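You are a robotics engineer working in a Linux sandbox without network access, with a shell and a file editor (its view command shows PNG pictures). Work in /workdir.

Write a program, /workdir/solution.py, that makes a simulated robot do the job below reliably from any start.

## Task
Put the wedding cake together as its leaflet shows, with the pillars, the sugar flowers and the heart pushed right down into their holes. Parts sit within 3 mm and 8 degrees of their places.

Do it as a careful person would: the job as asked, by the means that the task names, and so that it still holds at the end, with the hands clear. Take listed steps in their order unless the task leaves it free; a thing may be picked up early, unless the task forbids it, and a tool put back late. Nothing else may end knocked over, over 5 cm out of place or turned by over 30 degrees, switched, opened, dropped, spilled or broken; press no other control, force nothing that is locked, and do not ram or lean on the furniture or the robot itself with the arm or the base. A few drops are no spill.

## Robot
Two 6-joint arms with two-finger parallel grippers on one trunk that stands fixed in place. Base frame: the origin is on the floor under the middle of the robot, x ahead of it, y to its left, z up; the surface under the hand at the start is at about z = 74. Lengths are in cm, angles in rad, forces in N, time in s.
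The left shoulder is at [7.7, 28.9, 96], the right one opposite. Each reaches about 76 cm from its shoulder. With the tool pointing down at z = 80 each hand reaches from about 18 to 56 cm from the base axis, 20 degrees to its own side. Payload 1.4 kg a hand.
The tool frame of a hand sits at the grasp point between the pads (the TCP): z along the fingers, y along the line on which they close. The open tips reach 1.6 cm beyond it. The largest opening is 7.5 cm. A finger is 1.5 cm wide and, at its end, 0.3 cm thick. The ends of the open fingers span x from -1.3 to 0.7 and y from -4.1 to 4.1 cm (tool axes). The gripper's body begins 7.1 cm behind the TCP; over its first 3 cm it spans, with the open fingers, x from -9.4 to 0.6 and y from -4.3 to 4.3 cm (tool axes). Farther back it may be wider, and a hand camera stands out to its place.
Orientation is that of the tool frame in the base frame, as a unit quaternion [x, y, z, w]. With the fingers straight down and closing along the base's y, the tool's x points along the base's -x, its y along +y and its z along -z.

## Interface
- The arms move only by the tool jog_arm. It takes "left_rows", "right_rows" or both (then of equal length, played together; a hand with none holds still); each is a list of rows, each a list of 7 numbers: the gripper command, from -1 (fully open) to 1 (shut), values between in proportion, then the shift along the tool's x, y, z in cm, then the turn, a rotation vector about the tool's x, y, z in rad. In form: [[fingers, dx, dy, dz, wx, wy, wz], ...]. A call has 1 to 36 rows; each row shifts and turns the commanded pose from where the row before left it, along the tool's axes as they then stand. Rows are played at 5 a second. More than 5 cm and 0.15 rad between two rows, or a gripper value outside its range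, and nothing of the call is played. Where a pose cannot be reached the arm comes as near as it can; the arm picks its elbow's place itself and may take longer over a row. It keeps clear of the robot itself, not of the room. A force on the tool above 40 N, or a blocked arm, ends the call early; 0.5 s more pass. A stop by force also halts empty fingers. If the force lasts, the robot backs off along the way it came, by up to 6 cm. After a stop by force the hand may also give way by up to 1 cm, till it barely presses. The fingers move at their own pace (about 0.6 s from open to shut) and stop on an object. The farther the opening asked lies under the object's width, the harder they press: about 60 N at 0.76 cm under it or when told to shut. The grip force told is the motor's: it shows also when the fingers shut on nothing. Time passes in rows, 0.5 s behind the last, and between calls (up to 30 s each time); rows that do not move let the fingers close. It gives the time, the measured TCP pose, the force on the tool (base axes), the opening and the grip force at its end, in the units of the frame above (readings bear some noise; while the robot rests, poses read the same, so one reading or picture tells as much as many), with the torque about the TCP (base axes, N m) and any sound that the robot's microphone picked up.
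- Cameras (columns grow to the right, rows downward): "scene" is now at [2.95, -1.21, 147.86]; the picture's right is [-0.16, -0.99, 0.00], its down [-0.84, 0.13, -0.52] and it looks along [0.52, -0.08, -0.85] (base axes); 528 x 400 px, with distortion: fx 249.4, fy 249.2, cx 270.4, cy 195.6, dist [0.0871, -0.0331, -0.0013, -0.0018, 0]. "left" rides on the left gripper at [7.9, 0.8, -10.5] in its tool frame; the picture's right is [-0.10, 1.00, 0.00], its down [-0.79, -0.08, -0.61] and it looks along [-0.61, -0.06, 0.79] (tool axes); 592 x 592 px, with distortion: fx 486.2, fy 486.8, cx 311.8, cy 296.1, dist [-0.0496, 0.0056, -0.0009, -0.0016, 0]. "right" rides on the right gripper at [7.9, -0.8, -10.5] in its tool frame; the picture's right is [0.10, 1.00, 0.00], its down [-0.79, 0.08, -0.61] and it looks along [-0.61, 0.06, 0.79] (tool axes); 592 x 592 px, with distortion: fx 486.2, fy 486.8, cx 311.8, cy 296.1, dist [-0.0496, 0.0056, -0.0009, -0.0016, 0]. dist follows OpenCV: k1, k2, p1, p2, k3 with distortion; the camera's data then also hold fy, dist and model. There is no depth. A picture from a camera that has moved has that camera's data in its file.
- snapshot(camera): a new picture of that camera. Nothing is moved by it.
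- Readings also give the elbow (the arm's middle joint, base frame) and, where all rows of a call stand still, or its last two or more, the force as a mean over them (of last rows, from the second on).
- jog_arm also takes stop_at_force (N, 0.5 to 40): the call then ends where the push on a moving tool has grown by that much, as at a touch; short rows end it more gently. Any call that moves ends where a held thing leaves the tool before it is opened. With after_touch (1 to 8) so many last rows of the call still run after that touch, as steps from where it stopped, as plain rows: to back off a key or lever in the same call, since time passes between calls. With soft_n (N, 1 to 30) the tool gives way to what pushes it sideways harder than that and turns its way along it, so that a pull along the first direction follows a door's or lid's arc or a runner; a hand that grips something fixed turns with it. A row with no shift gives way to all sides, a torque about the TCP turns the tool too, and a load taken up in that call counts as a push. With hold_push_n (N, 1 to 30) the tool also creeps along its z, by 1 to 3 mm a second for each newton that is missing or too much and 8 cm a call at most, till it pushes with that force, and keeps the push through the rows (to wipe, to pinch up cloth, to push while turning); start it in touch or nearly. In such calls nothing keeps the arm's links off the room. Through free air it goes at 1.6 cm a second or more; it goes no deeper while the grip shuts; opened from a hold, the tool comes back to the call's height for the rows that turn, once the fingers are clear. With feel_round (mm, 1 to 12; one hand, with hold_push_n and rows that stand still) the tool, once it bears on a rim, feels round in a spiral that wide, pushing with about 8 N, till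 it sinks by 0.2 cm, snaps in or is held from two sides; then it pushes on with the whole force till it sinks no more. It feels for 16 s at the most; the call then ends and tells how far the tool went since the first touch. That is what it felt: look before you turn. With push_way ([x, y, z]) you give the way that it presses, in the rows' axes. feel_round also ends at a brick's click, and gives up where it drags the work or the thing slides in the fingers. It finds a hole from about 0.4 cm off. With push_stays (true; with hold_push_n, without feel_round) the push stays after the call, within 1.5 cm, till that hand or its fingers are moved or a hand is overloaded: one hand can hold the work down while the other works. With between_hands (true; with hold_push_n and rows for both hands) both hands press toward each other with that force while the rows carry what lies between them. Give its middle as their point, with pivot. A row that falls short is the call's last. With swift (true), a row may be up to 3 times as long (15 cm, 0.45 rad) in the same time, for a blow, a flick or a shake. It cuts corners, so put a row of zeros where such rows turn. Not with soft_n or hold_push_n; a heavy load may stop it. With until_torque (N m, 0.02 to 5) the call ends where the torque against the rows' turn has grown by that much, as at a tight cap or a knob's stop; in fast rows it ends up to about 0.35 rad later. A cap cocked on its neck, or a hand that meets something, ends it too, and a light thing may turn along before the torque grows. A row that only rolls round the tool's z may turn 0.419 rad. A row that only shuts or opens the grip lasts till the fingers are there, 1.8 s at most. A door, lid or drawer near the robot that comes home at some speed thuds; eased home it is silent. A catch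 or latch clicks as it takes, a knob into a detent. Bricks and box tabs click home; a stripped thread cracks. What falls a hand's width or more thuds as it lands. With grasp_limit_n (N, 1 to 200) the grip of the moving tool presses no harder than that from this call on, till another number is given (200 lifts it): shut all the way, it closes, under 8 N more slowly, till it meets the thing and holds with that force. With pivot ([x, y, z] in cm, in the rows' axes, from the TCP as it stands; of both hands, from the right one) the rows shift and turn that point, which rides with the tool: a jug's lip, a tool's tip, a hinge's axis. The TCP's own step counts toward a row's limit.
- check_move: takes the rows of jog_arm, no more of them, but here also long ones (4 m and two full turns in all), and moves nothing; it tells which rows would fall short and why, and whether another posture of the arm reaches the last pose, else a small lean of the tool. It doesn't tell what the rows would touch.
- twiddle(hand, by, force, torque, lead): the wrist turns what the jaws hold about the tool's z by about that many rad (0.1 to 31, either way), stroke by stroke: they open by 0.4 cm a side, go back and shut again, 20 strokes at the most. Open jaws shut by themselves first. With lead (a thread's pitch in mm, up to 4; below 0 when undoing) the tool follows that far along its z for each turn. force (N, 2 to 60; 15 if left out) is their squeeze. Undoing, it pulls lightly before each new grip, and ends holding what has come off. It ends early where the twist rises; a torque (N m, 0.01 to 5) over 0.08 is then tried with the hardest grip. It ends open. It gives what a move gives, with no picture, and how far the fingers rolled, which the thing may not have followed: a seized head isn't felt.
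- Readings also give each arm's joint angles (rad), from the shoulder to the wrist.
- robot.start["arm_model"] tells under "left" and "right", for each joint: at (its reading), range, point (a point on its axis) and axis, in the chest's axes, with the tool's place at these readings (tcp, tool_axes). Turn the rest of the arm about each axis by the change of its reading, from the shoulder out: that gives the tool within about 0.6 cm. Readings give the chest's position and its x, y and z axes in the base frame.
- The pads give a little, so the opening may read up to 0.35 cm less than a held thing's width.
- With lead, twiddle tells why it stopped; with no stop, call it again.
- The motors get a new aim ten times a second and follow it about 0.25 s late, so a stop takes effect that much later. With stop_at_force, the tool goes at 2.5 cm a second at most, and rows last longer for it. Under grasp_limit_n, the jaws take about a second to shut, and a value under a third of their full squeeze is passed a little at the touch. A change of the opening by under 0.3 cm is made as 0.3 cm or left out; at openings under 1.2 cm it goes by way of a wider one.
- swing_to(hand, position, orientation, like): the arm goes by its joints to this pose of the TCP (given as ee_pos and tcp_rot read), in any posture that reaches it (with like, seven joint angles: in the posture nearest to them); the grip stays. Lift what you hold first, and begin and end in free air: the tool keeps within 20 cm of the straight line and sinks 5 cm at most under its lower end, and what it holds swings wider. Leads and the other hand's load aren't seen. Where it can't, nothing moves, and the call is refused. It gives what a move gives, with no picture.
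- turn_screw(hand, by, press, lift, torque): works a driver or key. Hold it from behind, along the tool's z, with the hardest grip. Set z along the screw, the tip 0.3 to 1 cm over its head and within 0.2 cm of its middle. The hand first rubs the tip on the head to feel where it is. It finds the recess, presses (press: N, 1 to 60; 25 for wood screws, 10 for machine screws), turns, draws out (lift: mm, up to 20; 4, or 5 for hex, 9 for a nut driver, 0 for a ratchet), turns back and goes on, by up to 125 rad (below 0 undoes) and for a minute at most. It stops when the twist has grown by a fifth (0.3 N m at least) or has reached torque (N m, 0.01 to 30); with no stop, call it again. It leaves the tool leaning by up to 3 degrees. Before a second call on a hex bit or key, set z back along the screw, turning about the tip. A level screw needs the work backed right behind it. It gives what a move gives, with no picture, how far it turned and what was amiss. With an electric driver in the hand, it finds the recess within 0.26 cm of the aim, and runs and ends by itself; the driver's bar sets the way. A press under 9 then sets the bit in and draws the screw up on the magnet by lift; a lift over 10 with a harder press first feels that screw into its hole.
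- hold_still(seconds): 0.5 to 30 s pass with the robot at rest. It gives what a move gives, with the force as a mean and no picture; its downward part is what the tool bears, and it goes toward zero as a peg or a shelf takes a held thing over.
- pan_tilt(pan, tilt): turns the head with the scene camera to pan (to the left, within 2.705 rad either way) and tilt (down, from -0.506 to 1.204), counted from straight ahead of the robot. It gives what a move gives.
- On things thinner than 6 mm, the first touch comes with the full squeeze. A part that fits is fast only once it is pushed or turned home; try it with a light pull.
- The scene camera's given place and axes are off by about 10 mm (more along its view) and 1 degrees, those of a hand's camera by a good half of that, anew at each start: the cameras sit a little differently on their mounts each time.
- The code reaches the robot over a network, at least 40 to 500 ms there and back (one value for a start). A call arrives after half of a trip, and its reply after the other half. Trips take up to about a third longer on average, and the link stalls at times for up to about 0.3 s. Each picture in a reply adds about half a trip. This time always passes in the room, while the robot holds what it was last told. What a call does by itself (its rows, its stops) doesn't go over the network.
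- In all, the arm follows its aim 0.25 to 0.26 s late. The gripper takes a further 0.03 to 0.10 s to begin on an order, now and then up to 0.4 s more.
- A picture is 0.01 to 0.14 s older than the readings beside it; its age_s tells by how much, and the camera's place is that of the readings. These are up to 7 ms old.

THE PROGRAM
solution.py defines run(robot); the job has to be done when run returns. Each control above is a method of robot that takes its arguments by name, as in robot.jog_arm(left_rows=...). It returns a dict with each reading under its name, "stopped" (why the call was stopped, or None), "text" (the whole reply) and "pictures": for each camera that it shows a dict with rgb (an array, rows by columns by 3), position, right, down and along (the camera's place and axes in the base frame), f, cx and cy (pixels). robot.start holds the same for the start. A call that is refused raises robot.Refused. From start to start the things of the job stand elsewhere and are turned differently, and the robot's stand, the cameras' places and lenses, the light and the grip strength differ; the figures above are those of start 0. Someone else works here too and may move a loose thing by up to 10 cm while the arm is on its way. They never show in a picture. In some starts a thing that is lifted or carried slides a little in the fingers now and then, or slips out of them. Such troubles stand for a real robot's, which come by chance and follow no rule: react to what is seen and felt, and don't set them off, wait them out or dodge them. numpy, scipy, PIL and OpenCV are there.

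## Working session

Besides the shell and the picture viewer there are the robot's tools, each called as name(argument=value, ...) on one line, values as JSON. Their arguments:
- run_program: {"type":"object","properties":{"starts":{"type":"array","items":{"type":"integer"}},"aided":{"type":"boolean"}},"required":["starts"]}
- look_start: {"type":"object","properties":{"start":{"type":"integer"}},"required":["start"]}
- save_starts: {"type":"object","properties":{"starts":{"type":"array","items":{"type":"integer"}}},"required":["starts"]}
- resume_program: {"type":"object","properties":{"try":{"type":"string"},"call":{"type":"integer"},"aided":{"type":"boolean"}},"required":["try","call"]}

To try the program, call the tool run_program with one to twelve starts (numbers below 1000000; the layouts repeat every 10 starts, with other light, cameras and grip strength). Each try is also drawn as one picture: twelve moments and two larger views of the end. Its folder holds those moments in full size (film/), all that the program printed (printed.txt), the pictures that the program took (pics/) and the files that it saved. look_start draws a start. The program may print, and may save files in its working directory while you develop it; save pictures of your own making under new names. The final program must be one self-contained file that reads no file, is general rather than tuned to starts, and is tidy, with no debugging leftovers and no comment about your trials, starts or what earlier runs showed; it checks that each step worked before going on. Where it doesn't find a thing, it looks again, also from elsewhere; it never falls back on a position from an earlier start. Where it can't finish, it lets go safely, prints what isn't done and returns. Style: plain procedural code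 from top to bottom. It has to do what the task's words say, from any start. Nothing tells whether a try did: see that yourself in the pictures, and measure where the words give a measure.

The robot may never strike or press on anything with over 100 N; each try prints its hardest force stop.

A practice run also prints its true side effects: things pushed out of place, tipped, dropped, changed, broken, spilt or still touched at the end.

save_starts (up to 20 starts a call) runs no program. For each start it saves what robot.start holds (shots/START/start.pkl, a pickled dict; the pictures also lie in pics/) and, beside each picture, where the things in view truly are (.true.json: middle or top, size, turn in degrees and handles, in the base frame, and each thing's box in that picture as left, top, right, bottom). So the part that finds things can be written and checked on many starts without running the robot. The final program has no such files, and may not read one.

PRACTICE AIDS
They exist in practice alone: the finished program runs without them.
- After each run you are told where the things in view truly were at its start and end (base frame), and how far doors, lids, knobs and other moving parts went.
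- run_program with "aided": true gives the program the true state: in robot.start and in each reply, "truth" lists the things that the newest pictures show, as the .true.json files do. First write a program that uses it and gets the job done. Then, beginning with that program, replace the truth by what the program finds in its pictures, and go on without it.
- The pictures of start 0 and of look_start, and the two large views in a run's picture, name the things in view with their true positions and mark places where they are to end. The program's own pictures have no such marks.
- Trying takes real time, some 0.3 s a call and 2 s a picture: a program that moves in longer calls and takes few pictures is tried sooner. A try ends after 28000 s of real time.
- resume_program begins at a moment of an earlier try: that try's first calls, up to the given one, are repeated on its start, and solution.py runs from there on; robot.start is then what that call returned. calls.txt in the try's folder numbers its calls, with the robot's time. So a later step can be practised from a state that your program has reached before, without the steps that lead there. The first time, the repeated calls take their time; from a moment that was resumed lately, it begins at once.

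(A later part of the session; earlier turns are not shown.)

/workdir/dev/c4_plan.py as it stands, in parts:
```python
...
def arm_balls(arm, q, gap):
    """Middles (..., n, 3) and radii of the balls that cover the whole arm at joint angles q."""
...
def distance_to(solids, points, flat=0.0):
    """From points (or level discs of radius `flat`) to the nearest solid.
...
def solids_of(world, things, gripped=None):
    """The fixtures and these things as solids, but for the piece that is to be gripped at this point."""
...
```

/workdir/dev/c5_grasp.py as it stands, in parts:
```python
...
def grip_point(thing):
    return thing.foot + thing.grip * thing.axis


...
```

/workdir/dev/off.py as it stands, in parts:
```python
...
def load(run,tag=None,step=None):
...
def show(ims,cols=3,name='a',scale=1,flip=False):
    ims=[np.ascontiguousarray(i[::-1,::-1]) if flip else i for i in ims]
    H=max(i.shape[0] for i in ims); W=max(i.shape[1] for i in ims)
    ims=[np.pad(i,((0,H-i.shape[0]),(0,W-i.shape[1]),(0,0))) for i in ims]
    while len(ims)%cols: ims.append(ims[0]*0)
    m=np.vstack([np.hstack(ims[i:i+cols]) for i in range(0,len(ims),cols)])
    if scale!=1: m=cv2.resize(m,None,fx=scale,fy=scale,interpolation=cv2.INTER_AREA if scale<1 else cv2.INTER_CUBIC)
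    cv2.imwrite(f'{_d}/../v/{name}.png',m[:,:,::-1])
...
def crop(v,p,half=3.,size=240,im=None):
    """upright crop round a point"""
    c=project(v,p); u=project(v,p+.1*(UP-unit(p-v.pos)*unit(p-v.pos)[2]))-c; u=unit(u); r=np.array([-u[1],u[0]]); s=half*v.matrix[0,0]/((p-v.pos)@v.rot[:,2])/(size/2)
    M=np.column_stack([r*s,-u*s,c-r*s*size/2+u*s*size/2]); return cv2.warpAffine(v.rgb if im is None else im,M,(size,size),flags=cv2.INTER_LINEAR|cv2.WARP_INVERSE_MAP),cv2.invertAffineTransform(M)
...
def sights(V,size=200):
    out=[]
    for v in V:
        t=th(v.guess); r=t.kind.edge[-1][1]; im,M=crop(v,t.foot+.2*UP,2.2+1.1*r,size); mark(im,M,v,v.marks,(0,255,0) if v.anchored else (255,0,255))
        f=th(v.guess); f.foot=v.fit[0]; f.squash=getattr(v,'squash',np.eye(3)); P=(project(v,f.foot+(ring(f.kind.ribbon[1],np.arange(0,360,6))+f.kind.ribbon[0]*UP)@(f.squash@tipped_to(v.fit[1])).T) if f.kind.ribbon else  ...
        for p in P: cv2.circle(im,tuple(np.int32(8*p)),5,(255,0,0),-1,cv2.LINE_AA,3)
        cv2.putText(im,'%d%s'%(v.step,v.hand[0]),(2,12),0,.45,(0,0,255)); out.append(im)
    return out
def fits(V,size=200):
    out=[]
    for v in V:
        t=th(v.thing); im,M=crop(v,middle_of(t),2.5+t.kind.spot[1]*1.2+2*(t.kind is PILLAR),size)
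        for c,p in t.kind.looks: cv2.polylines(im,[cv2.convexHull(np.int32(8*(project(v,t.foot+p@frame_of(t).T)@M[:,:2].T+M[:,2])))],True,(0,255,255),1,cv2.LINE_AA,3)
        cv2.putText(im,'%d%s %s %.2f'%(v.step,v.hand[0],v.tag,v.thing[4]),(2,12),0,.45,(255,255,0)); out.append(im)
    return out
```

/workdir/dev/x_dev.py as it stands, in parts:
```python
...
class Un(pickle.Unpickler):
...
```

```bash
cd /workdir && ls runs | tail -18 | tr '\n' ' '; for r in 040 041 042; do echo == $r; W=150 dev/lg $r | grep -v "sight\|aim\|watch" | head -34; done; for s in 48 49; do grep -A400 "CHECKPOINT 13" runs/045_start$s/log.txt | grep "lifted\|at grip\|TRY\|level\|sunk" | cut -c1-120 | head -24; echo; done
```

```text
037_start32 038_start32 039_start32 040_start32 041_start32 042_start32 043_start32 044_start32 045_start40 045_start41 045_start42 045_start43 045_start44 045_start45 045_start46 045_start47 045_start48 045_start49 == 040
  inspect left (middle tier [53.57 17.86 73.97] [.00 .00 1.00] 0.00 0.88) was [53.51 17.74 77.97] (T [.02 -.18 -.02] tilt 0 yaw -75.00)
  yaw 14.69
start gap 2.61 gf 0.10 ([-4.50 -.90] [1.17 4.63]) (7.93) (T [.02 -.18 -.02] tilt 0 yaw -75.00)
shut 5 gap 1.04 gf 17.60 ([-4.31 -.68] [.84 3.74]) (6.79) (T [.02 -.28 .08] tilt 1 yaw -76.00)
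  open gap 2.20 gf 0.00 ([-4.58 -1.14] [1.12 4.36]) (7.92) (T [.02 -.38 -.02] tilt 0 yaw -76.00)
shut 7 gap 1.07 gf 2.40 ([-4.37 -.80] [.94 4.09]) (7.22) (T [.02 -.28 .08] tilt 1 yaw -76.00)
  open gap 2.17 gf 0.00 ([-4.62 -1.07] [1.06 4.42]) (7.90) (T [.02 -.28 -.02] tilt 0 yaw -76.00)
shut 8 gap 0.93 gf 20.50 ([-4.36 -.50] [.76 3.52]) (6.51) (T [.02 -.28 .08] tilt 1 yaw -76.00)
  open gap 2.17 gf 0.00 ([-4.63 -.97] [1.03 4.27]) (7.72) (T [.02 -.38 -.02] tilt 0 yaw -76.00)
shut 9 gap 0.87 gf 20.50 ([-4.48 -.21] [.80 3.39]) (6.39) (T [.02 -.18 .08] tilt 1 yaw -77.00)
  open gap 2.23 gf 0.00 ([-4.69 -.66] [1.03 4.18]) (7.49) (T [-.08 -.28 -.02] tilt 0 yaw -78.00)
shut 10 gap 0.87 gf 9.40 ([-4.58 -.23] [.86 3.46]) (6.57) (T [-.08 -.18 .08] tilt 1 yaw -78.00)
  open gap 2.17 gf 0.00 ([-4.72 -.63] [1.03 4.17]) (7.49) (T [-.08 -.28 -.02] tilt 0 yaw -78.00)
shut 11 gap 0.87 gf 10.70 ([-4.58 -.23] [.87 3.43]) (6.56) (T [-.08 -.18 .08] tilt 1 yaw -78.00)
  open gap 2.17 gf 0.00 ([-4.75 -.66] [1.03 4.14]) (7.50) (T [-.08 -.28 -.02] tilt 0 yaw -78.00)
shut 14 gap 0.84 gf 14.40 ([-4.61 -.30] [.81 3.27]) (6.49) (T [-.08 -.28 .08] tilt 1 yaw -78.00)
  open gap 2.15 gf 0.10 ([-4.78 -.77] [1.00 4.03]) (7.51) (T [-.08 -.38 -.02] tilt 0 yaw -78.00)
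== 041
  inspect left (middle tier [53.58 17.86 73.97] [.00 .00 1.00] 0.00 0.88) was [53.51 17.74 77.97] (T [.01 -.18 -.02] tilt 0 yaw -75.00)
  yaw 14.68
start gap 2.61 gf 0.10 ([-4.53 -1.01] [1.19 4.52]) (7.96) (T [.01 -.18 -.02] tilt 0 yaw -75.00)
shut 1.15 gap 1.19 gf 3.80 ([-4.50 -.92] [1.13 4.35]) (7.71) (T [.01 -.28 .08] tilt 0 yaw -75.00)
    later 1.13 2.00
!! jog_arm 1172.70 stopped in row 1 (left hand): the held thing left the tool; the commanded pose is now the  ['stopped in row 1 (left hand): the held
shut 1.10 gap 1.10 gf 0.10 ([-4.58 -.68] [1.06 3.83]) (7.23) (T [.01 -.18 -.02] tilt 0 yaw -77.00)
    later 1.10 0.10
shut 1.05 gap 1.04 gf 2.50 ([-4.57 -.63] [1.06 3.81]) (7.17) (T [.01 -.18 -.02] tilt 0 yaw -77.00)
    later 1.01 1.00
shut 1.00 gap 0.99 gf 2.20 ([-4.52 -.54] [1.02 3.71]) (6.99) (T [.01 -.18 .08] tilt 0 yaw -77.00)
    later 0.99 1.80
shut 1.00 gap 1.04 gf 3.00 ([-4.56 -.59] [1.04 3.78]) (7.11) (T [.01 -.18 .08] tilt 0 yaw -77.00)
    later 0.99 1.30
!! jog_arm 1195.70 stopped in row 1 (left hand): the held thing left the tool; the commanded pose is now the  ['stopped in row 1 (left hand): the held
shut 0.95 gap 0.99 gf 1.00 ([-4.60 -.55] [1.00 3.67]) (7.01) (T [-.09 -.28 -.02] tilt 0 yaw -77.00)
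    later 0.99 1.00
  open gap 1.68 gf 0.00 ([-4.61 -.60] [1.02 3.76]) (7.12) (T [-.09 -.28 -.02] tilt 0 yaw -77.00)
shut 0.95 gap 1.25 gf 0.00 ([-4.61 -.43] [.92 3.36]) (6.71) (T [-.09 -.28 -.02] tilt 0 yaw -77.00)
    later 0.93 2.00
  open gap 1.74 gf 0.10 ([-4.63 -.54] [1.00 3.66]) (7.02) (T [-.09 -.28 -.02] tilt 0 yaw -77.00)
shut 0.90 gap 0.96 gf 5.90 ([-4.62 -.47] [.96 3.51]) (6.86) (T [-.09 -.28 .08] tilt 0 yaw -77.00)
    later 0.90 2.60
  open gap 1.71 gf 0.00 ([-4.63 -.53] [1.00 3.67]) (7.02) (T [-.09 -.28 -.02] tilt 0 yaw -77.00)
shut 0.90 gap 0.96 gf 7.30 ([-4.60 -.43] [.94 3.44]) (6.77) (T [-.09 -.28 .08] tilt 0 yaw -77.00)
    later 0.87 3.70
  open gap 1.68 gf 0.10 ([-4.64 -.53] [.99 3.67]) (7.02) (T [-.09 -.28 -.02] tilt 0 yaw -77.00)
shut 0.85 gap 0.93 gf 9.60 ([-4.55 -.41] [.92 3.43]) (6.69) (T [-.09 -.28 .08] tilt 1 yaw -77.00)
    later 0.84 4.60
  open gap 1.74 gf 0.10 ([-4.65 -.58] [.97 3.62]) (7.02) (T [-.09 -.28 -.02] tilt 0 yaw -77.00)
== 042
  inspect left (middle tier [53.57 17.83 73.96] [.00 .00 1.00] 0.00 0.87) was [53.51 17.74 77.97] (T [.02 -.15 -.01] tilt 0 yaw -75.00)
  yaw 14.67
start gap 2.61 gf 0.10 (7.93) (T [.02 -.15 -.01] tilt 0 yaw -75.00)
6 8 ((1.19 5.80) (1.13 21.30) (1.01 4.40) | (1.01 4.70) (1.01 5.10) (1.01 4.80))
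   shut gap 1.01 gf 4.80 (6.93) (T [.02 -.15 .09] tilt 1 yaw -75.00)
   open gap 2.61 gf 0.00 (7.92) (T [.02 -.25 -.01] tilt 0 yaw -76.00)
6 9 ((1.19 3.20) (0.99 2.60) (1.04 4.20) | (0.99 8.10) (0.96 7.60) (0.96 7.50))
   shut gap 0.96 gf 7.50 (6.75) (T [.02 -.25 .09] tilt 1 yaw -76.00)
   open gap 2.58 gf 0.10 (7.91) (T [-.08 -.35 -.01] tilt 0 yaw -76.00)
7 9 ((1.07 4.10) (1.07 3.30) (1.07 2.70) | (1.01 9.20) (0.99 7.20) (0.99 7.00))
   shut gap 0.99 gf 7.00 (6.80) (T [-.08 -.25 .09] tilt 1 yaw -76.00)
   open gap 2.58 gf 0.00 (7.89) (T [-.08 -.35 -.01] tilt 0 yaw -76.00)
7 10 ((1.19 6.60) (1.07 21.10) (0.99 5.00) | (0.99 5.40) (0.99 5.70) (0.99 5.60))
   shut gap 0.99 gf 5.60 (6.87) (T [-.08 -.25 .09] tilt 1 yaw -76.00)
   open gap 2.61 gf 0.00 (7.89) (T [-.08 -.35 -.01] tilt 0 yaw -76.00)
6 10 ((1.19 4.20) (0.99 3.00) (1.04 4.20) | (0.99 9.60) (0.96 7.60) (0.96 7.60))
   shut gap 0.96 gf 7.60 (6.79) (T [-.08 -.25 .09] tilt 1 yaw -77.00)
   open gap 2.58 gf 0.10 (7.91) (T [-.08 -.45 -.01] tilt 0 yaw -77.00)
7 10 ((1.07 4.50) (1.07 4.10) (1.07 3.40) | (1.01 8.70) (0.99 7.20) (0.99 6.50))
   shut gap 0.99 gf 6.50 (6.84) (T [-.08 -.35 .09] tilt 1 yaw -77.00)
   open gap 2.58 gf 0.00 (7.92) (T [-.18 -.45 -.01] tilt 0 yaw -77.00)
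7 11 ((1.16 5.20) (0.99 42.50) (0.96 6.40) | (0.99 7.00) (0.99 6.70) (0.99 7.60))
   shut gap 0.99 gf 7.60 (6.84) (T [-.18 -.35 .09] tilt 1 yaw -77.00)
   open gap 2.58 gf 0.00 (7.92) (T [-.18 -.45 -.01] tilt 0 yaw -77.00)
5 11 ((1.10 1.50) (1.10 2.20) (1.10 1.80) | (1.04 7.10) (0.99 9.20) (0.96 7.90))
   shut gap 0.96 gf 7.90 (6.80) (T [-.18 -.35 .09] tilt 1 yaw -77.00)
   open gap 2.55 gf 0.20 (7.92) (T [-.18 -.45 -.01] tilt 0 yaw -77.00)
7 12 ((1.16 5.90) (1.01 19.10) (0.99 6.60) | (0.96 10.50) (0.96 9.50) (0.96 9.50))
   shut gap 0.96 gf 9.50 (6.77) (T [-.18 -.35 .09] tilt 1 yaw -78.00)
   open gap 2.64 gf 0.00 (7.92) (T [-.28 -.45 -.01] tilt 0 yaw -78.00)
7 13 ((1.16 6.00) (1.04 21.20) (0.93 8.50) | (0.93 11.40) (0.93 10.80) (0.93 10.70))
   shut gap 0.93 gf 10.70 (6.79) (T [-.28 -.35 .09] tilt 1 yaw -79.00)
   open gap 2.64 gf 0.00 (7.85) (T [-.28 -.45 -.01] tilt 0 yaw -79.00)
  at grip [.76 -.15 .64] [-5.30 1.10 .20]
  at grip [.11 .01 -.08] [3.60 -.40 .10]
  lifted gap 0.81 lean 0.52 pinch [.05 -.00 1.32] (T [-.03 -.06 -.26] tilt 0 yaw 2.00)
   sunk [1.08 -.52 -.69] [4.30 -2.30 -.80] 0.81 (T [1.52 .97 .65] tilt 10 yaw 38.00)
   level [1.10 -1.60 -.07] [4.00 -2.50 1.30] 1.41 (T [.62 .57 .15] tilt 0 yaw 32.00)
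  TRY 0 [1.39 -1.08 .22] IN 1.41 t 2270.10
  at grip [.03 .06 -.33] [1.80 -1.10 .20]
  lifted gap 0.84 lean 0.46 pinch [-.31 -.00 .69] (T [-1.18 .47 -1.26] tilt 6 yaw 33.00)
   sunk [.17 -.18 -.01] [-4.30 3.20 -6.30] 0.81 (T [.82 1.27 1.45] tilt 9 yaw 32.00)
  TRY 1 [.47 .34 .28] out 0.81 t 2396.40
   sunk [-.01 .00 -1.02] [1.20 .50 -4.40] 0.84 (T [.92 1.37 .35] tilt 7 yaw 32.00)
   level [-.38 -.89 -.19] [3.50 -.90 1.40] 1.43 (T [.62 .57 .15] tilt 0 yaw 32.00)
  TRY 2 [-.07 -.51 .10] IN 1.43 t 2433.80
  at grip [.12 .02 .24] [1.50 .80 -1.60]
  lifted gap 4.80 lean 0.70 pinch [.11 .00 1.09] (T [.36 -.12 -.37] tilt 1 yaw -75.00)
  sunk [-.05 .04 -.39] [-4.20 1.90 -3.80] (T [.72 .47 -.50] tilt 2 yaw -142.00)
  TRY 0 [-.05 .04 -.39] IN 4.49 t 2505.30
  at grip [.09 -.01 -.14] [-1.10 .80 -2.40]
  lifted gap 2.49 lean 0.69 pinch [-.16 -.00 .86] (T [.67 .63 -2.51] tilt 0 yaw -141.00)
  at grip [-1.20 -.25 .19] [.00 1.40 1.10]
  at grip [-.33 -.02 .57] [.20 3.70 2.20]
  at grip [.26 .16 .42] [6.10 2.20 .90]
  lifted gap 1.89 lean 1.05 pinch [.39 -.00 .95] T?

  at grip [-.07 -.00 .04] [.50 1.10 .00]
  lifted gap 0.92 lean 0.52 pinch [-.19 .00 1.08] (T [-.40 .07 -.03] tilt 1 yaw 88.00)
   sunk [.35 -.15 -.32] [.60 -.20 -2.60] 0.92 (T [.90 1.20 .95] tilt 10 yaw 30.00)
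  TRY 0 [.64 .33 -.03] out 0.92 t 1332.50
   sunk [.23 -.02 -.38] [-2.10 .70 -3.00] 0.92 (T [.80 1.10 .85] tilt 9 yaw 30.00)
  TRY 1 [.52 .46 -.08] out 0.92 t 1368.60
   sunk [-.13 .14 -.73] [.00 -.30 -4.20] 0.92 (T [.80 1.00 .55] tilt 9 yaw 29.00)
   level [-.39 -.48 -.72] [.50 -.40 -1.10] 1.40 (T [.50 .60 .45] tilt 7 yaw 29.00)
  TRY 2 [-.08 -.14 -.42] IN 1.40 t 1403.00
  at grip [.06 .03 .06] [-.40 -.10 .20]
  lifted gap 0.84 lean 0.61 pinch [.12 -.00 1.11] (T [-.12 -.04 -.05] tilt 7 yaw 31.00)
   sunk [-.09 .16 -.72] [1.10 -1.80 -3.10] 0.84 (T [.70 1.30 .55] tilt 9 yaw 30.00)
   level [-.42 -.59 -.67] [1.90 -.30 .50] 1.44 (T [.50 .90 .45] tilt 7 yaw 30.00)
  TRY 3 [-.01 .06 -.38] IN 1.44 t 1501.00
  at grip [-.00 .06 -.08] [3.20 -1.20 1.10]
  lifted gap 0.68 lean 0.58 pinch [-.18 -.00 .96] (T [-.12 -.05 -.11] tilt 8 yaw 31.00)
   sunk [.25 .06 -.17] [-1.90 .90 -2.50] 0.68 (T [.60 .80 1.25] tilt 9 yaw 34.00)
  TRY 4 [.36 .54 .12] out 0.68 t 1615.80
   sunk [.09 -.12 -.11] [-3.90 1.50 -4.30] 0.68 (T [.90 .60 1.25] tilt 10 yaw 32.00)
  TRY 5 [.59 .27 .18] out 0.68 t 1635.60
   sunk [.04 -.09 -.13] [-3.20 .50 -2.10] 0.68 (T [.50 1.00 1.25] tilt 9 yaw 32.00)
  TRY 6 [.29 .66 .16] out 0.68 t 1658.60
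  at grip [-.08 -.08 .05] [.80 .20 .30]
  lifted gap 0.64 lean 0.52 pinch [-.18 .00 1.09] (T [-.18 .01 .34] tilt 1 yaw 57.00)
```

```bash
cd /workdir && for r in 036 037 038 039 043; do echo == $r; grep -A300 "CHECKPOINT 13" runs/${r}_start32/log.txt | grep "lifted\|TRY\|level\|sunk\|caged\|preload\|!!" | cut -c1-125 | head -12; done; grep -h "preload\|caged" runs/045_start4[19]/log.txt | cut -c1-120 | head -8
```

```text
== 036
== 037
== 038
== 039
  lifted gap 0.93 lean 0.52 pinch [-.20 -.00 1.04] (T [-.13 -.41 -.15] tilt 1 yaw -76.00)
   sunk [.09 -.05 .04] [-2.00 2.10 -4.00] 0.93 (T [.90 .80 1.15] tilt 8 yaw -82.00)
  TRY 0 [.10 -.02 .43] out 0.93 t 1227.30
   sunk [.12 -.11 -.38] [2.60 -1.10 -1.70] 0.93 (T [1.20 .40 .65] tilt 8 yaw -86.00)
  TRY 1 [.14 -.08 .01] out 0.93 t 1280.10
== 043
  lifted gap 0.96 lean 0.52 pinch [-.17 -.00 1.02] (T [-.11 -.30 -.17] tilt 1 yaw -76.00)
   sunk [.17 .05 -.25] [1.40 -.80 -.40] 0.96 (T [1.00 1.20 1.15] tilt 8 yaw -90.00)
  TRY 0 [.41 .47 .06] out 0.96 t 1223.20
   sunk [-.28 .13 -.81] [-.30 .10 -4.10] 0.96 (T [.80 1.10 .45] tilt 9 yaw -90.00)
   preload [-.13 .41 -.86] [3.80 -4.80 2.40] 0.96 (T [.80 1.20 .45] tilt 9 yaw -91.00)
   caged [-.17 -.02 -.79] [4.50 -4.20 1.70] 1.45 (T [.50 .80 .45] tilt 9 yaw -90.00)
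   level [-.97 -.93 -.98] [3.10 -1.50 -.10] 1.45 (T [.20 .30 .15] tilt 1 yaw -90.00)
  TRY 1 [-.73 -.51 -.67] IN 1.45 t 1245.90
  lifted gap 4.81 lean 0.70 pinch [-.27 -.00 .89] (T [.21 -.33 -.57] tilt 0 yaw -39.00)
  sunk [-.19 .14 .05] [2.50 -1.40 1.30] (T [-.10 .10 -.10] tilt 3 yaw -107.00)
  TRY 0 [-.19 .14 .05] IN 4.78 t 1342.90
  lifted gap 2.26 lean 0.70 pinch [-1.07 .00 .57] (T [-.23 .24 -.21] tilt 2 yaw -90.00)
   preload [-.14 .49 -.90] [-.90 -1.20 -2.40] 0.93 (T [.80 1.40 .45] tilt 10 yaw -91.00)
   caged [-.19 .06 -.76] [-1.70 -2.00 .60] 1.44 (T [.60 .90 .55] tilt 11 yaw -89.00)
   preload [-.28 .41 -.93] [-4.90 1.60 -3.90] 0.93 (T [.90 1.30 .55] tilt 11 yaw -91.00)
   caged [-.23 .13 -.64] [-4.80 .20 -2.30] 1.44 (T [.70 .90 .55] tilt 11 yaw -89.00)
   preload [-.02 .41 -.74] [2.10 -2.10 -1.00] 0.92 (T [.90 1.20 .55] tilt 10 yaw 29.00)
   caged [-.42 -.03 -.59] [1.40 -1.30 -.50] 1.44 (T [.50 .80 .45] tilt 8 yaw 30.00)
   preload [.03 .22 -.69] [1.00 -2.00 -2.30] 0.84 (T [.70 1.40 .65] tilt 10 yaw 31.00)
   caged [-.24 -.13 -.59] [.00 -2.10 -.10] 1.44 (T [.60 .90 .45] tilt 9 yaw 30.00)
```

```bash
cd /workdir && dev/o <<'E'
ims=[]
for r in ('045_start41','045_start49'):
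    V=load(r,'tier',13); V=V[:4] if r[-1]=='1' else V[2:6]
    import pickle
    d,off=Un(open('/workdir/runs/%s/w13.pkl'%r,'rb')).load()
    for v in V: ims.append(crop(v,np.array([*d['cake'][:2],88.5]),8.5,560)[0][140:420])
show(ims,2,scale=1)
E
```

```text
(no output)
```

View /workdir/v/a.png

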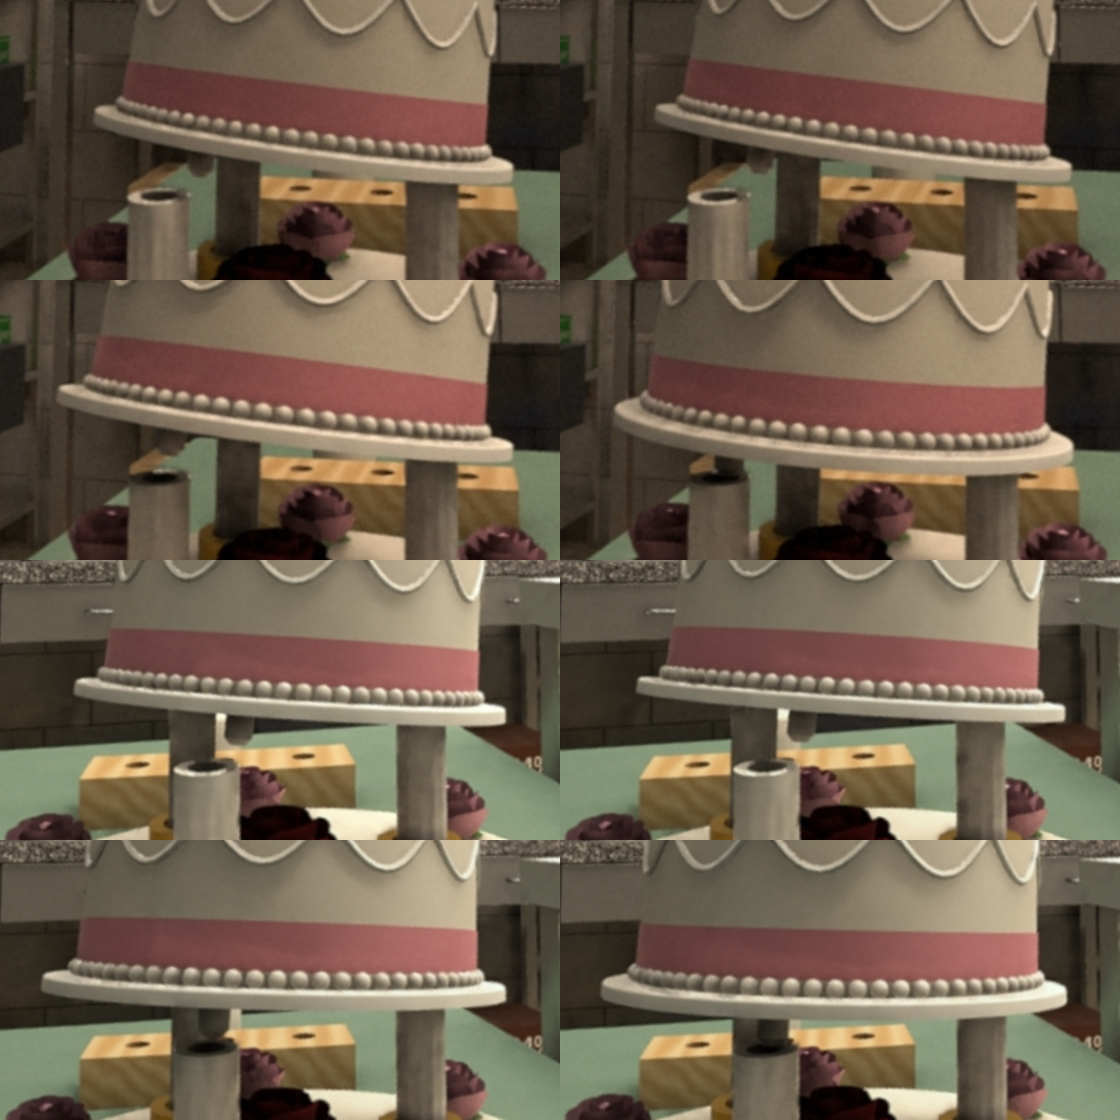

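```bash
cd /workdir && f() { sed -n "/CHECKPOINT $2 /,/CHECKPOINT $(($2+1)) /p" runs/045_start$1/log.txt | grep -v "sight \|watch\|FETCH\|last look\|candidates" | sed 's/twist.*doubt/d/; s/ was .*(T/ (T/' | cut -c1-125; }; echo 43; f 43 8 | grep -v "aim [0-1]" | head -42; echo 41; f 41 11 | grep -v "aim [0-5]" | head -26
```

```text
43
=== CHECKPOINT 8 call 418 t 829.00 cpu 57.82
  inspect right (rose [50.15 -24.56 74.11] [.00 .00 1.00] 0.00 0.64) (T [.02 .09 -.11] tilt 2 yaw -104.00)
  plan 3.94 0 right t 851.10
  at grip [-.04 -.01 .04] [.40 .80 -1.00]
  lifted gap 2.69 lean 0.52 pinch [-.16 -.00 1.06] (T [-.01 .02 -.11] tilt 2 yaw -104.00)
  over (1.87 29.96) t 871.30
   aim 2 miss [-.14 -.16 .01] d 0.03 (T [.78 .38 -.50] tilt 1 yaw -83.00)
   aim 3 miss [-.17 .00 .00] d 0.03 (T [.85 .44 -.70] tilt 2 yaw -83.00)
   aim 4 miss [-.17 -.11 .00] d 0.03 (T [.90 .50 -.84] tilt 1 yaw -83.00)
   aim 5 miss [-.13 -.07 .00] d 0.03 (T [.98 .57 -.88] tilt 1 yaw -83.00)
   aim 6 miss [-.22 -.10 .00] d 0.03 (T [.96 .56 -1.03] tilt 2 yaw -82.00)
  probe [.99 .44 .59] [-2.70 -2.30 6.00] (T [.78 .52 -.78] tilt 4 yaw -81.00)
  TRY 0 [.99 .44 .59] out 2.65 t 919.40
   aim 2 miss [-.14 -.11 .00] d 0.03 (T [1.45 .78 -1.01] tilt 3 yaw -81.00)
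   aim 3 miss [-.12 -.12 .00] d 0.03 (T [1.40 .82 -1.12] tilt 2 yaw -81.00)
   aim 4 miss [-.11 -.09 .00] d 0.03 (T [1.50 .91 -1.19] tilt 2 yaw -81.00)
   aim 5 miss [-.14 -.10 .00] d 0.03 (T [1.61 1.02 -1.15] tilt 2 yaw -81.00)
   aim 6 miss [-.15 -.06 .00] d 0.03 (T [1.69 1.09 -1.25] tilt 2 yaw -81.00)
  probe [1.17 .63 .54] [-.30 .80 3.70] (T [1.41 1.13 -.74] tilt 8 yaw -79.00)
  TRY 1 [1.17 .63 .54] out 2.62 t 947.20
   aim 2 miss [-.25 -.18 .00] d 0.03 (T [2.31 1.43 -1.16] tilt 11 yaw -78.00)
   aim 3 miss [-.25 -.11 .00] d 0.03 (T [2.73 1.59 -1.15] tilt 11 yaw -78.00)
   aim 4 miss [-.26 -.12 .00] d 0.03 (T [2.88 1.74 -1.25] tilt 10 yaw -78.00)
   aim 5 miss [-.28 -.08 .00] d 0.03 (T [3.13 1.82 -1.34] tilt 10 yaw -78.00)
   aim 6 miss [-.20 -.16 .00] d 0.03 (T [3.37 2.04 -1.39] tilt 10 yaw -78.00)
  probe [.34 -.15 -.88] [-1.50 -.50 .30] (T [3.34 2.00 -1.50] tilt 10 yaw -78.00)
  push [1.16 .27 .61] [3.00 1.00 .90] 2.62 (T [4.19 2.05 -.70] tilt 8 yaw -78.00)
  push [1.43 .28 -.00] [3.00 1.10 .50] 2.62 (T [4.49 1.95 -1.00] tilt 6 yaw -79.00)
  TRY 2 [1.43 .28 -2.40] IN 2.62 t 993.10
  quality 0.12 1.00
  SITS None (T [.19 8.05 .00] tilt 0 yaw 22.00)
  quality 0.12 1.00
  SITS None (T [.19 8.05 .00] tilt 0 yaw 22.00)
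  quality 0.06 1.00
  SITS None (T [.19 8.05 .00] tilt 0 yaw 22.00)
  quality 0.00 1.00
  SITS None (T [.19 8.05 .00] tilt 0 yaw 22.00)
  quality 0.05 1.00
  SITS None (T [.19 8.05 .00] tilt 0 yaw 22.00)
  quality 0.11 1.00
  SITS None (T [.19 8.05 .00] tilt 0 yaw 22.00)
  quality 0.05 1.00
41
=== CHECKPOINT 11 call 566 t 1112.10 cpu 86.93
  inspect right (rose [51.20 -27.02 77.84] [-.41 .47 -.78] 0.00 0.55) (T [.26 -.02 -.02] tilt 139 yaw 112.00)
  plan 2.81 2 right2s t 1131.80
  at grip [-.05 -.04 .10] [-.80 -1.20 -.30]
  lifted gap 0.41 lean -2.15 pinch [-.08 .00 1.10] (T [.22 .15 .02] tilt 139 yaw 108.00)
  lay down (rose [32.81 -4.59 74.23] [.47 -.81 .36] -1.05 0.00) score 2.89 tilt 78.47 n 32 [.15 -.14 1.14]
  inspect right (rose [33.95 -4.72 74.22] [-.09 -.91 .41] 0.00 0.59) (T [-.19 .12 .18] tilt 87 yaw -161.00)
  plan 3.19 0 left t 1179.80
  at grip [.11 -.04 -.11] [-1.20 1.20 -.50]
  lifted gap 2.70 lean 1.22 pinch [-.12 -.00 .96] (T [-.44 -.03 .23] tilt 88 yaw -158.00)
  over (1.76 -30.69) t 1210.10
   aim 6 miss [.34 .20 .00] d 0.13 (T [-1.20 -.92 -.55] tilt 23 yaw -147.00)
  probe [.57 -.41 -.28] [-.60 -.60 2.70] (T [-1.16 -1.11 -.28] tilt 43 yaw -131.00)
  TRY 0 [.57 -.41 -.28] out 2.33 t 1263.30
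  probe [.66 -.44 -.22] [.40 -1.20 1.80] (T [-.55 -1.43 -.25] tilt 43 yaw -131.00)
  TRY 1 [.66 -.44 -.22] out 2.37 t 1299.40
   aim 6 miss [.07 .01 .00] d 0.13 (T [-.96 -.77 -.01] tilt 43 yaw -126.00)
  probe [.46 -.35 -.50] [-.40 -.50 .70] (T [-.83 -.67 .07] tilt 44 yaw -125.00)
  TRY 2 [.46 -.35 -.50] out 2.33 t 1357.50
   aim 6 miss [-.38 .23 -.83] d 0.23 (T [-.05 -.68 -.47] tilt 43 yaw -131.00)
  probe [.44 .12 -.40] [.80 -.30 3.90] (T [-.14 -.71 -.40] tilt 45 yaw -129.00)
  TRY 3 [.44 .12 -.40] out 2.33 t 1428.60
  probe [.28 -.14 .06] [1.60 -.50 3.20] (T [.10 -1.00 -.94] tilt 50 yaw -119.00)
  TRY 4 [.28 -.14 .06] out 2.37 t 1472.00
  probe [.88 -.52 -.15] [-.90 .60 2.40] (T [-.12 -1.10 -1.24] tilt 68 yaw -97.00)
  TRY 5 [.88 -.52 -.15] out 2.37 t 1520.20
```

```bash
cd /workdir && dev/o <<'E'
A=load('045_start43','sight',8)[:10]; B=load('045_start41','sight',11)[:10]; C=load('045_start48','sight',9)[:5]; D=load('045_start48','sight',0)[:5]
show(sights(A+B+C+D,220),5)
E
f() { sed -n "/CHECKPOINT $2 /,/CHECKPOINT $(($2+1)) /p" runs/045_start$1/log.txt | grep  "inspect\|lifted\|aim 0\|sight" | sed 's/twist.*doubt/d/; s/ was .*(T/ (T/;s/tip.*axis/ax/' | cut -c1-125; }; f 43 8 | head -7;  f 41 11 | sed -n 3,9p; f 48 9 | head -7; f 48 0 | head -6
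```

```text
  inspect right (rose [50.15 -24.56 74.11] [.00 .00 1.00] 0.00 0.64) (T [.02 .09 -.11] tilt 2 yaw -104.00)
  lifted gap 2.69 lean 0.52 pinch [-.16 -.00 1.06] (T [-.01 .02 -.11] tilt 2 yaw -104.00)
    sight r [-.12 .16 -.02] 0.24 moved [-.26 .20 -.14] ax [.00 -.01 1.00]
    sight l [.01 .01 -.01] 0.16 moved [-.74 -.13 .08] ax [.02 -.01 1.00]
   aim 0 miss [-.64 -.04 .50] d 0.04 (T [.77 .28 -.20] tilt 2 yaw -83.00)
    sight r [-.11 .21 .04] 0.21 moved [.17 .09 .26] ax [.02 -.01 1.00]
    sight l [.01 .01 -.01] 0.11 moved [-.20 -.14 .21] ax [.04 -.01 1.00]
  inspect right (rose [33.95 -4.72 74.22] [-.09 -.91 .41] 0.00 0.59) (T [-.19 .12 .18] tilt 87 yaw -161.00)
  lifted gap 2.70 lean 1.22 pinch [-.12 -.00 .96] (T [-.44 -.03 .23] tilt 88 yaw -158.00)
    sight l None 0.08 moved [-.52 -.66 -.63] ax [.04 .06 1.00]
    sight r [-.10 .08 .04] 0.15 moved [-.34 .72 1.01] ax [.02 .07 1.00]
    sight r [.19 .06 -.00] 0.13 moved [-.43 .33 .92] ax [.13 .10 .99]
   aim 0 miss [-.82 -.42 1.46] d 0.05 (T [.27 -.51 -.53] tilt 34 yaw -145.00)
    sight l None 0.08 moved [.04 .04 -.03] ax [.00 -.00 1.00]
  inspect right (rose [32.61 -46.69 74.13] [.00 .00 1.00] 0.00 0.60) (T [.08 .47 -.13] tilt 1 yaw -152.00)
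  lifted gap 2.64 lean 0.52 pinch [-.16 -.00 .97] (T [-.29 .44 -.39] tilt 2 yaw -152.00)
    sight r [-.15 -.02 -.14] 0.10 moved [-.20 -.07 -.26] ax [.02 -.00 1.00]
    sight l [-.30 -.22 .00] 0.21 moved [-.03 -.03 .01] ax [.02 -.00 1.00]
   aim 0 miss [-.36 -.25 .00] d 0.03 (T [.14 -.05 -.08] tilt 3 yaw -62.00)
    sight r [-.14 -.02 -.13] 0.08 moved [-.08 .37 .37] ax [.01 -.00 1.00]
    sight l [-.30 -.22 .00] 0.17 moved [.01 .02 -.02] ax [.01 .00 1.00]
  inspect right (large rose [28.12 4.44 75.12] [.87 .42 .25] 0.00 0.61) (T [.20 .00 .01] tilt 87 yaw -60.00)
  lifted gap 3.76 lean 1.40 pinch [-.16 -.00 1.04] (T [-.09 -.14 -.11] tilt 88 yaw -61.00)
    sight r None 0.17 moved [.15 -.31 .14] ax [-.02 .05 1.00]
    sight l None 0.20 moved [-.27 -.13 .01] ax [.06 .09 .99]
    sight l None 0.19 moved [-.22 -.12 .12] ax [.10 .11 .99]
    sight l None 0.20 moved [-.09 .01 .06] ax [.08 .11 .99]
```

View /workdir/v/a.png

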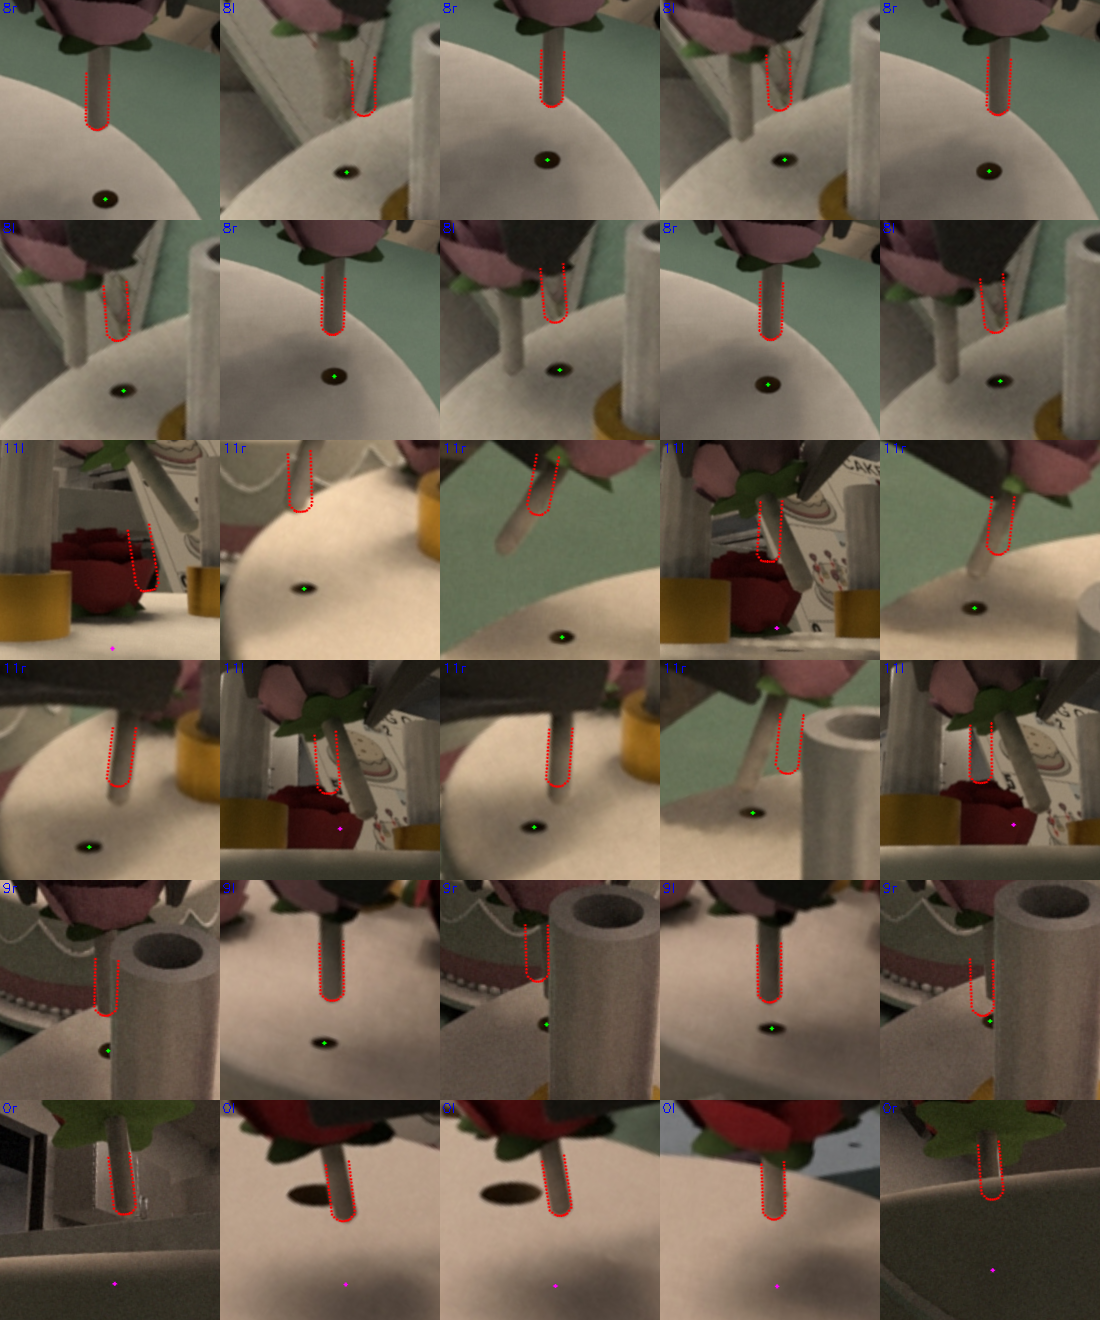

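```bash
cd /workdir && f() { sed -n "/CHECKPOINT $2 /,/CHECKPOINT $(($2+1)) /p" runs/045_start$1/log.txt | grep  "inspect\|lifted\|at grip\|last look\|plan\|FIND\|candid" | sed 's/ was .*(T/ (T/' | cut -c1-135; }; f 42 12 | head -10; echo; f 46 11 | head -14; echo; f 43 12 | head -4; grep "found (rose " runs/045_start43/log.txt; f 43 8 | tail -7;  dev/o <<'E'
A=load('045_start42','last',11)[:4]; B=load('045_start42','last',12)[:2]; C=load('045_start44','last',1)[:1]+load('045_start47','last',1)[:1]; D=load('045_start46','last',11)[:2]
E=load('045_start42','inspect',10)[3:6]+load('045_start41','inspect',11)[3:5]
show(fits(A+B+C+D+E,220),5)
E
```

```text
  inspect right (rose [50.85 -49.41 78.39] [.00 .00 -1.00] 0.00 0.35) (T [.09 .18 .01] tilt 180 yaw 26.00)
  plan 3.28 1 right1 t 1356.50
  last look [-.15 -.01 -.03] 0.45 1.00
  last look [.04 -.09 -.00] 0.51 1.00
  at grip [.05 -1.88 4.17] [-4.40 1.80 9.30]
  inspect right (rose [50.83 -49.72 78.41] [.00 .00 -1.00] 0.00 0.40) (T [.31 .39 -.01] tilt 180 yaw 26.00)
  plan 3.33 1 right1 t 1387.50
  last look [-.10 .17 .01] 0.47 1.00
  last look [.12 -.11 .01] 0.53 1.00
  at grip [-.01 -.94 2.82] [-5.20 .10 11.70]

  inspect left (rose [28.19 -16.39 73.99] [.00 .00 1.00] 0.00 0.44) (T [-.43 1.10 -.89] tilt 87 yaw -121.00)
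  plan 3.25 0 left t 1103.90
  last look [.40 .26 -.28] 0.35 1.00
  last look [.07 .08 -.06] 0.30 1.00
  at grip [.40 .25 .81] [.30 -.20 3.00]
  inspect left (rose [28.21 -15.43 73.93] [.00 .00 1.00] 0.00 0.35) (T [-.46 .14 -.83] tilt 87 yaw -121.00)
  plan 3.36 0 left t 1139.20
  last look [.34 -.53 -.25] 0.35 1.00
  last look [.01 -.09 -.01] 0.29 1.00
  at grip [.33 .22 .84] [-3.10 5.00 1.70]
  inspect left (rose [28.24 -16.40 73.98] [.00 .00 1.00] 0.00 0.45) (T [-.48 1.11 -.88] tilt 87 yaw -121.00)
  plan 3.24 0 left t 1174.70
  last look [.40 .30 -.26] 0.36 1.00
  last look [.05 .05 -.04] 0.31 1.00

  FIND AGAIN rose None 1
  candidates ()
  FIND AGAIN rose None 1
  candidates ((rose [58.98 -5.53 77.37] 0.22))
  found (rose [27.47 4.24 74.01] [.00 .00 1.00] 0.00 0.75)
  found (rose [49.94 -43.67 74.00] [.00 .00 1.00] 0.00 0.72)
  found (rose [27.31 -52.12 74.20] [.65 .63 .43] 0.00 0.69)
  found (rose [50.44 -24.48 74.01] [.00 .00 1.00] 0.00 0.69)
  found (rose [43.86 -28.46 74.82] [.00 .00 1.00] 0.00 0.69)
  found (rose [32.27 -41.91 77.81] [.31 -.53 -.79] 0.00 0.49)
  candidates ()
  inspect right (rose [49.57 -43.78 74.12] [.00 .00 1.00] 0.00 0.66) (T [.00 .42 -.12] tilt 1 yaw 149.00)
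  plan 3.94 0 right t 1216.10
  last look [.17 .21 .18] 0.60 1.00
  last look [-.05 -.13 -.02] 0.59 1.00
  at grip [.04 .05 -.02] [.50 .60 -1.00]
  lifted gap 2.72 lean 0.52 pinch [-.14 -.00 .98] (T [-.13 .37 -.19] tilt 1 yaw 149.00)
```

View /workdir/v/a.png

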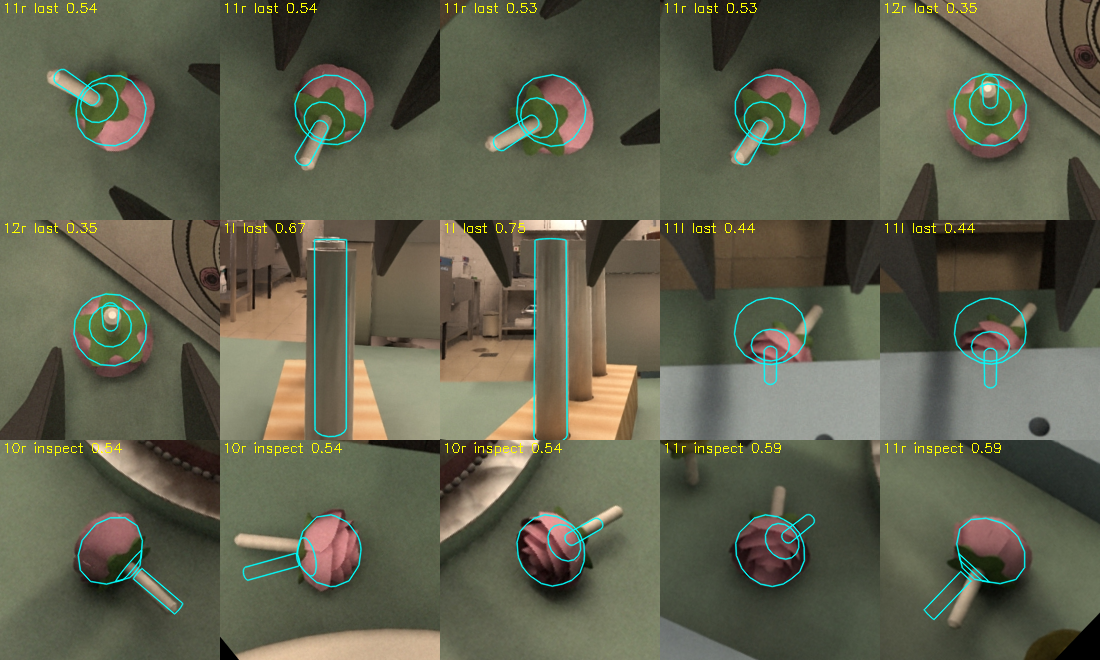

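```bash
cd /workdir && dev/o <<'E'
for step in (11,12):
    V=load('045_start42','last',step)[:4]
    d,off=Un(open('/workdir/runs/045_start42/w%d.pkl'%step,'rb')).load(); w=Record(**d)
    if step==11:
        print(w.fixtures['leaflet'][0], w.fixtures['block'], off)
        print([ (t['name'],t['centre'],t['size'],t['yaw']) for v in load('045_start42','last',12)[:3] for t in v.truth if t['name'] in('leaflet',)][:1])
    for v in V:
        a=w.arms[v.hand]; M,R=arm_balls(a,v.q,4.1); S=solids_of(w,w.things,grip_point(th(v.thing))); D=distance_to(S,M)-R
        k=np.argsort(D)[:3]; print(step,v.q,'tcp',v.tool_pos,'z',v.tool_rot[:,2],'x',v.tool_rot[:,0],'goal',grip_point(th(v.thing)),'nearest',k,D[k], 'cam',M[-12])
V=load('045_start42','last',11)[:2]+load('045_start42','last',12)[:2]
show([v.rgb for v in V],4,scale=.5)
E
```

```text
(np.float64(63.13959844082529), np.float64(-39.72579684030106), np.float64(-1.6653345369377348e-16), 10, 22.3, 0, 77) [(np.float64(38.53959844082535), np.float64(-32.525796840300956), np.float64(1.3322676295501878e-15), 8.5, 10.5, 0, 77.2)] [-0.36  0.07  0.  ]
[('leaflet', [63.1, -39.5, 87.3], [42.0, 19.3, 26.5], -90.0)]
11 [-0.25  0.54  1.88  0.84  0.47 -1.29] tcp [ 30.15 -47.89  79.75] z [-0.24 -0.4  -0.88] x [-0.44 -0.77  0.47] goal [ 29.08 -50.03  75.06] nearest [70  0  2] [-4.01  1.92  2.  ] cam [ 29.87 -50.33  93.84]
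11 [-0.29  0.59  1.91  0.73  0.48 -1.33] tcp [ 29.82 -48.83  77.64] z [-0.23 -0.4  -0.88] x [-0.44 -0.77  0.47] goal [ 29.08 -50.06  75.06] nearest [70  3  2] [-4.24  0.68  0.72] cam [ 29.4  -51.27  91.72]
11 [-0.25  0.4   2.06  0.7   0.46 -1.55] tcp [ 29.31 -47.66  80.16] z [-0.15 -0.41 -0.9 ] x [-0.24 -0.87  0.44] goal [ 28.8  -49.82  75.09] nearest [70  0  2] [-3.53  2.05  2.16] cam [ 29.78 -50.63  94.14]
11 [-0.29  0.48  2.08  0.57  0.46 -1.61] tcp [ 29.26 -48.78  77.84] z [-0.15 -0.41 -0.9 ] x [-0.24 -0.87  0.44] goal [ 28.85 -49.93  75.08] nearest [70  2  0] [-3.8   0.33  0.37] cam [ 29.65 -51.79  91.82]
12 [-0.78  0.94  1.28  0.81 -0.68  1.68] tcp [ 48.16 -51.94  78.97] z [ 0.5   0.41 -0.77] x [0.59 0.5  0.64] goal [ 50.85 -49.41  74.84] nearest [70  2  0] [-2.9   1.63  1.87] cam [ 47.02 -51.72  93.22]
12 [-0.74  0.98  1.28  0.74 -0.68  1.72] tcp [ 49.29 -51.07  77.28] z [ 0.5   0.41 -0.77] x [0.58 0.5  0.64] goal [ 50.7  -49.41  74.81] nearest [70  2  0] [-2.71  0.37  0.57] cam [ 48.14 -50.79  91.53]
12 [-0.78  0.95  1.26  0.82 -0.69  1.68] tcp [ 48.24 -52.19  79.06] z [ 0.5   0.41 -0.77] x [0.58 0.5  0.64] goal [ 50.83 -49.72  74.86] nearest [70  2  0] [-2.88  1.47  1.75] cam [ 47.08 -51.98  93.31]
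12 [-0.74  0.99  1.28  0.74 -0.69  1.73] tcp [ 49.23 -50.88  77.13] z [ 0.49  0.41 -0.77] x [0.59 0.49 0.64] goal [ 50.73 -49.55  74.87] nearest [70  2  0] [-2.7   0.52  0.69] cam [ 48.16 -50.71  91.38]
```

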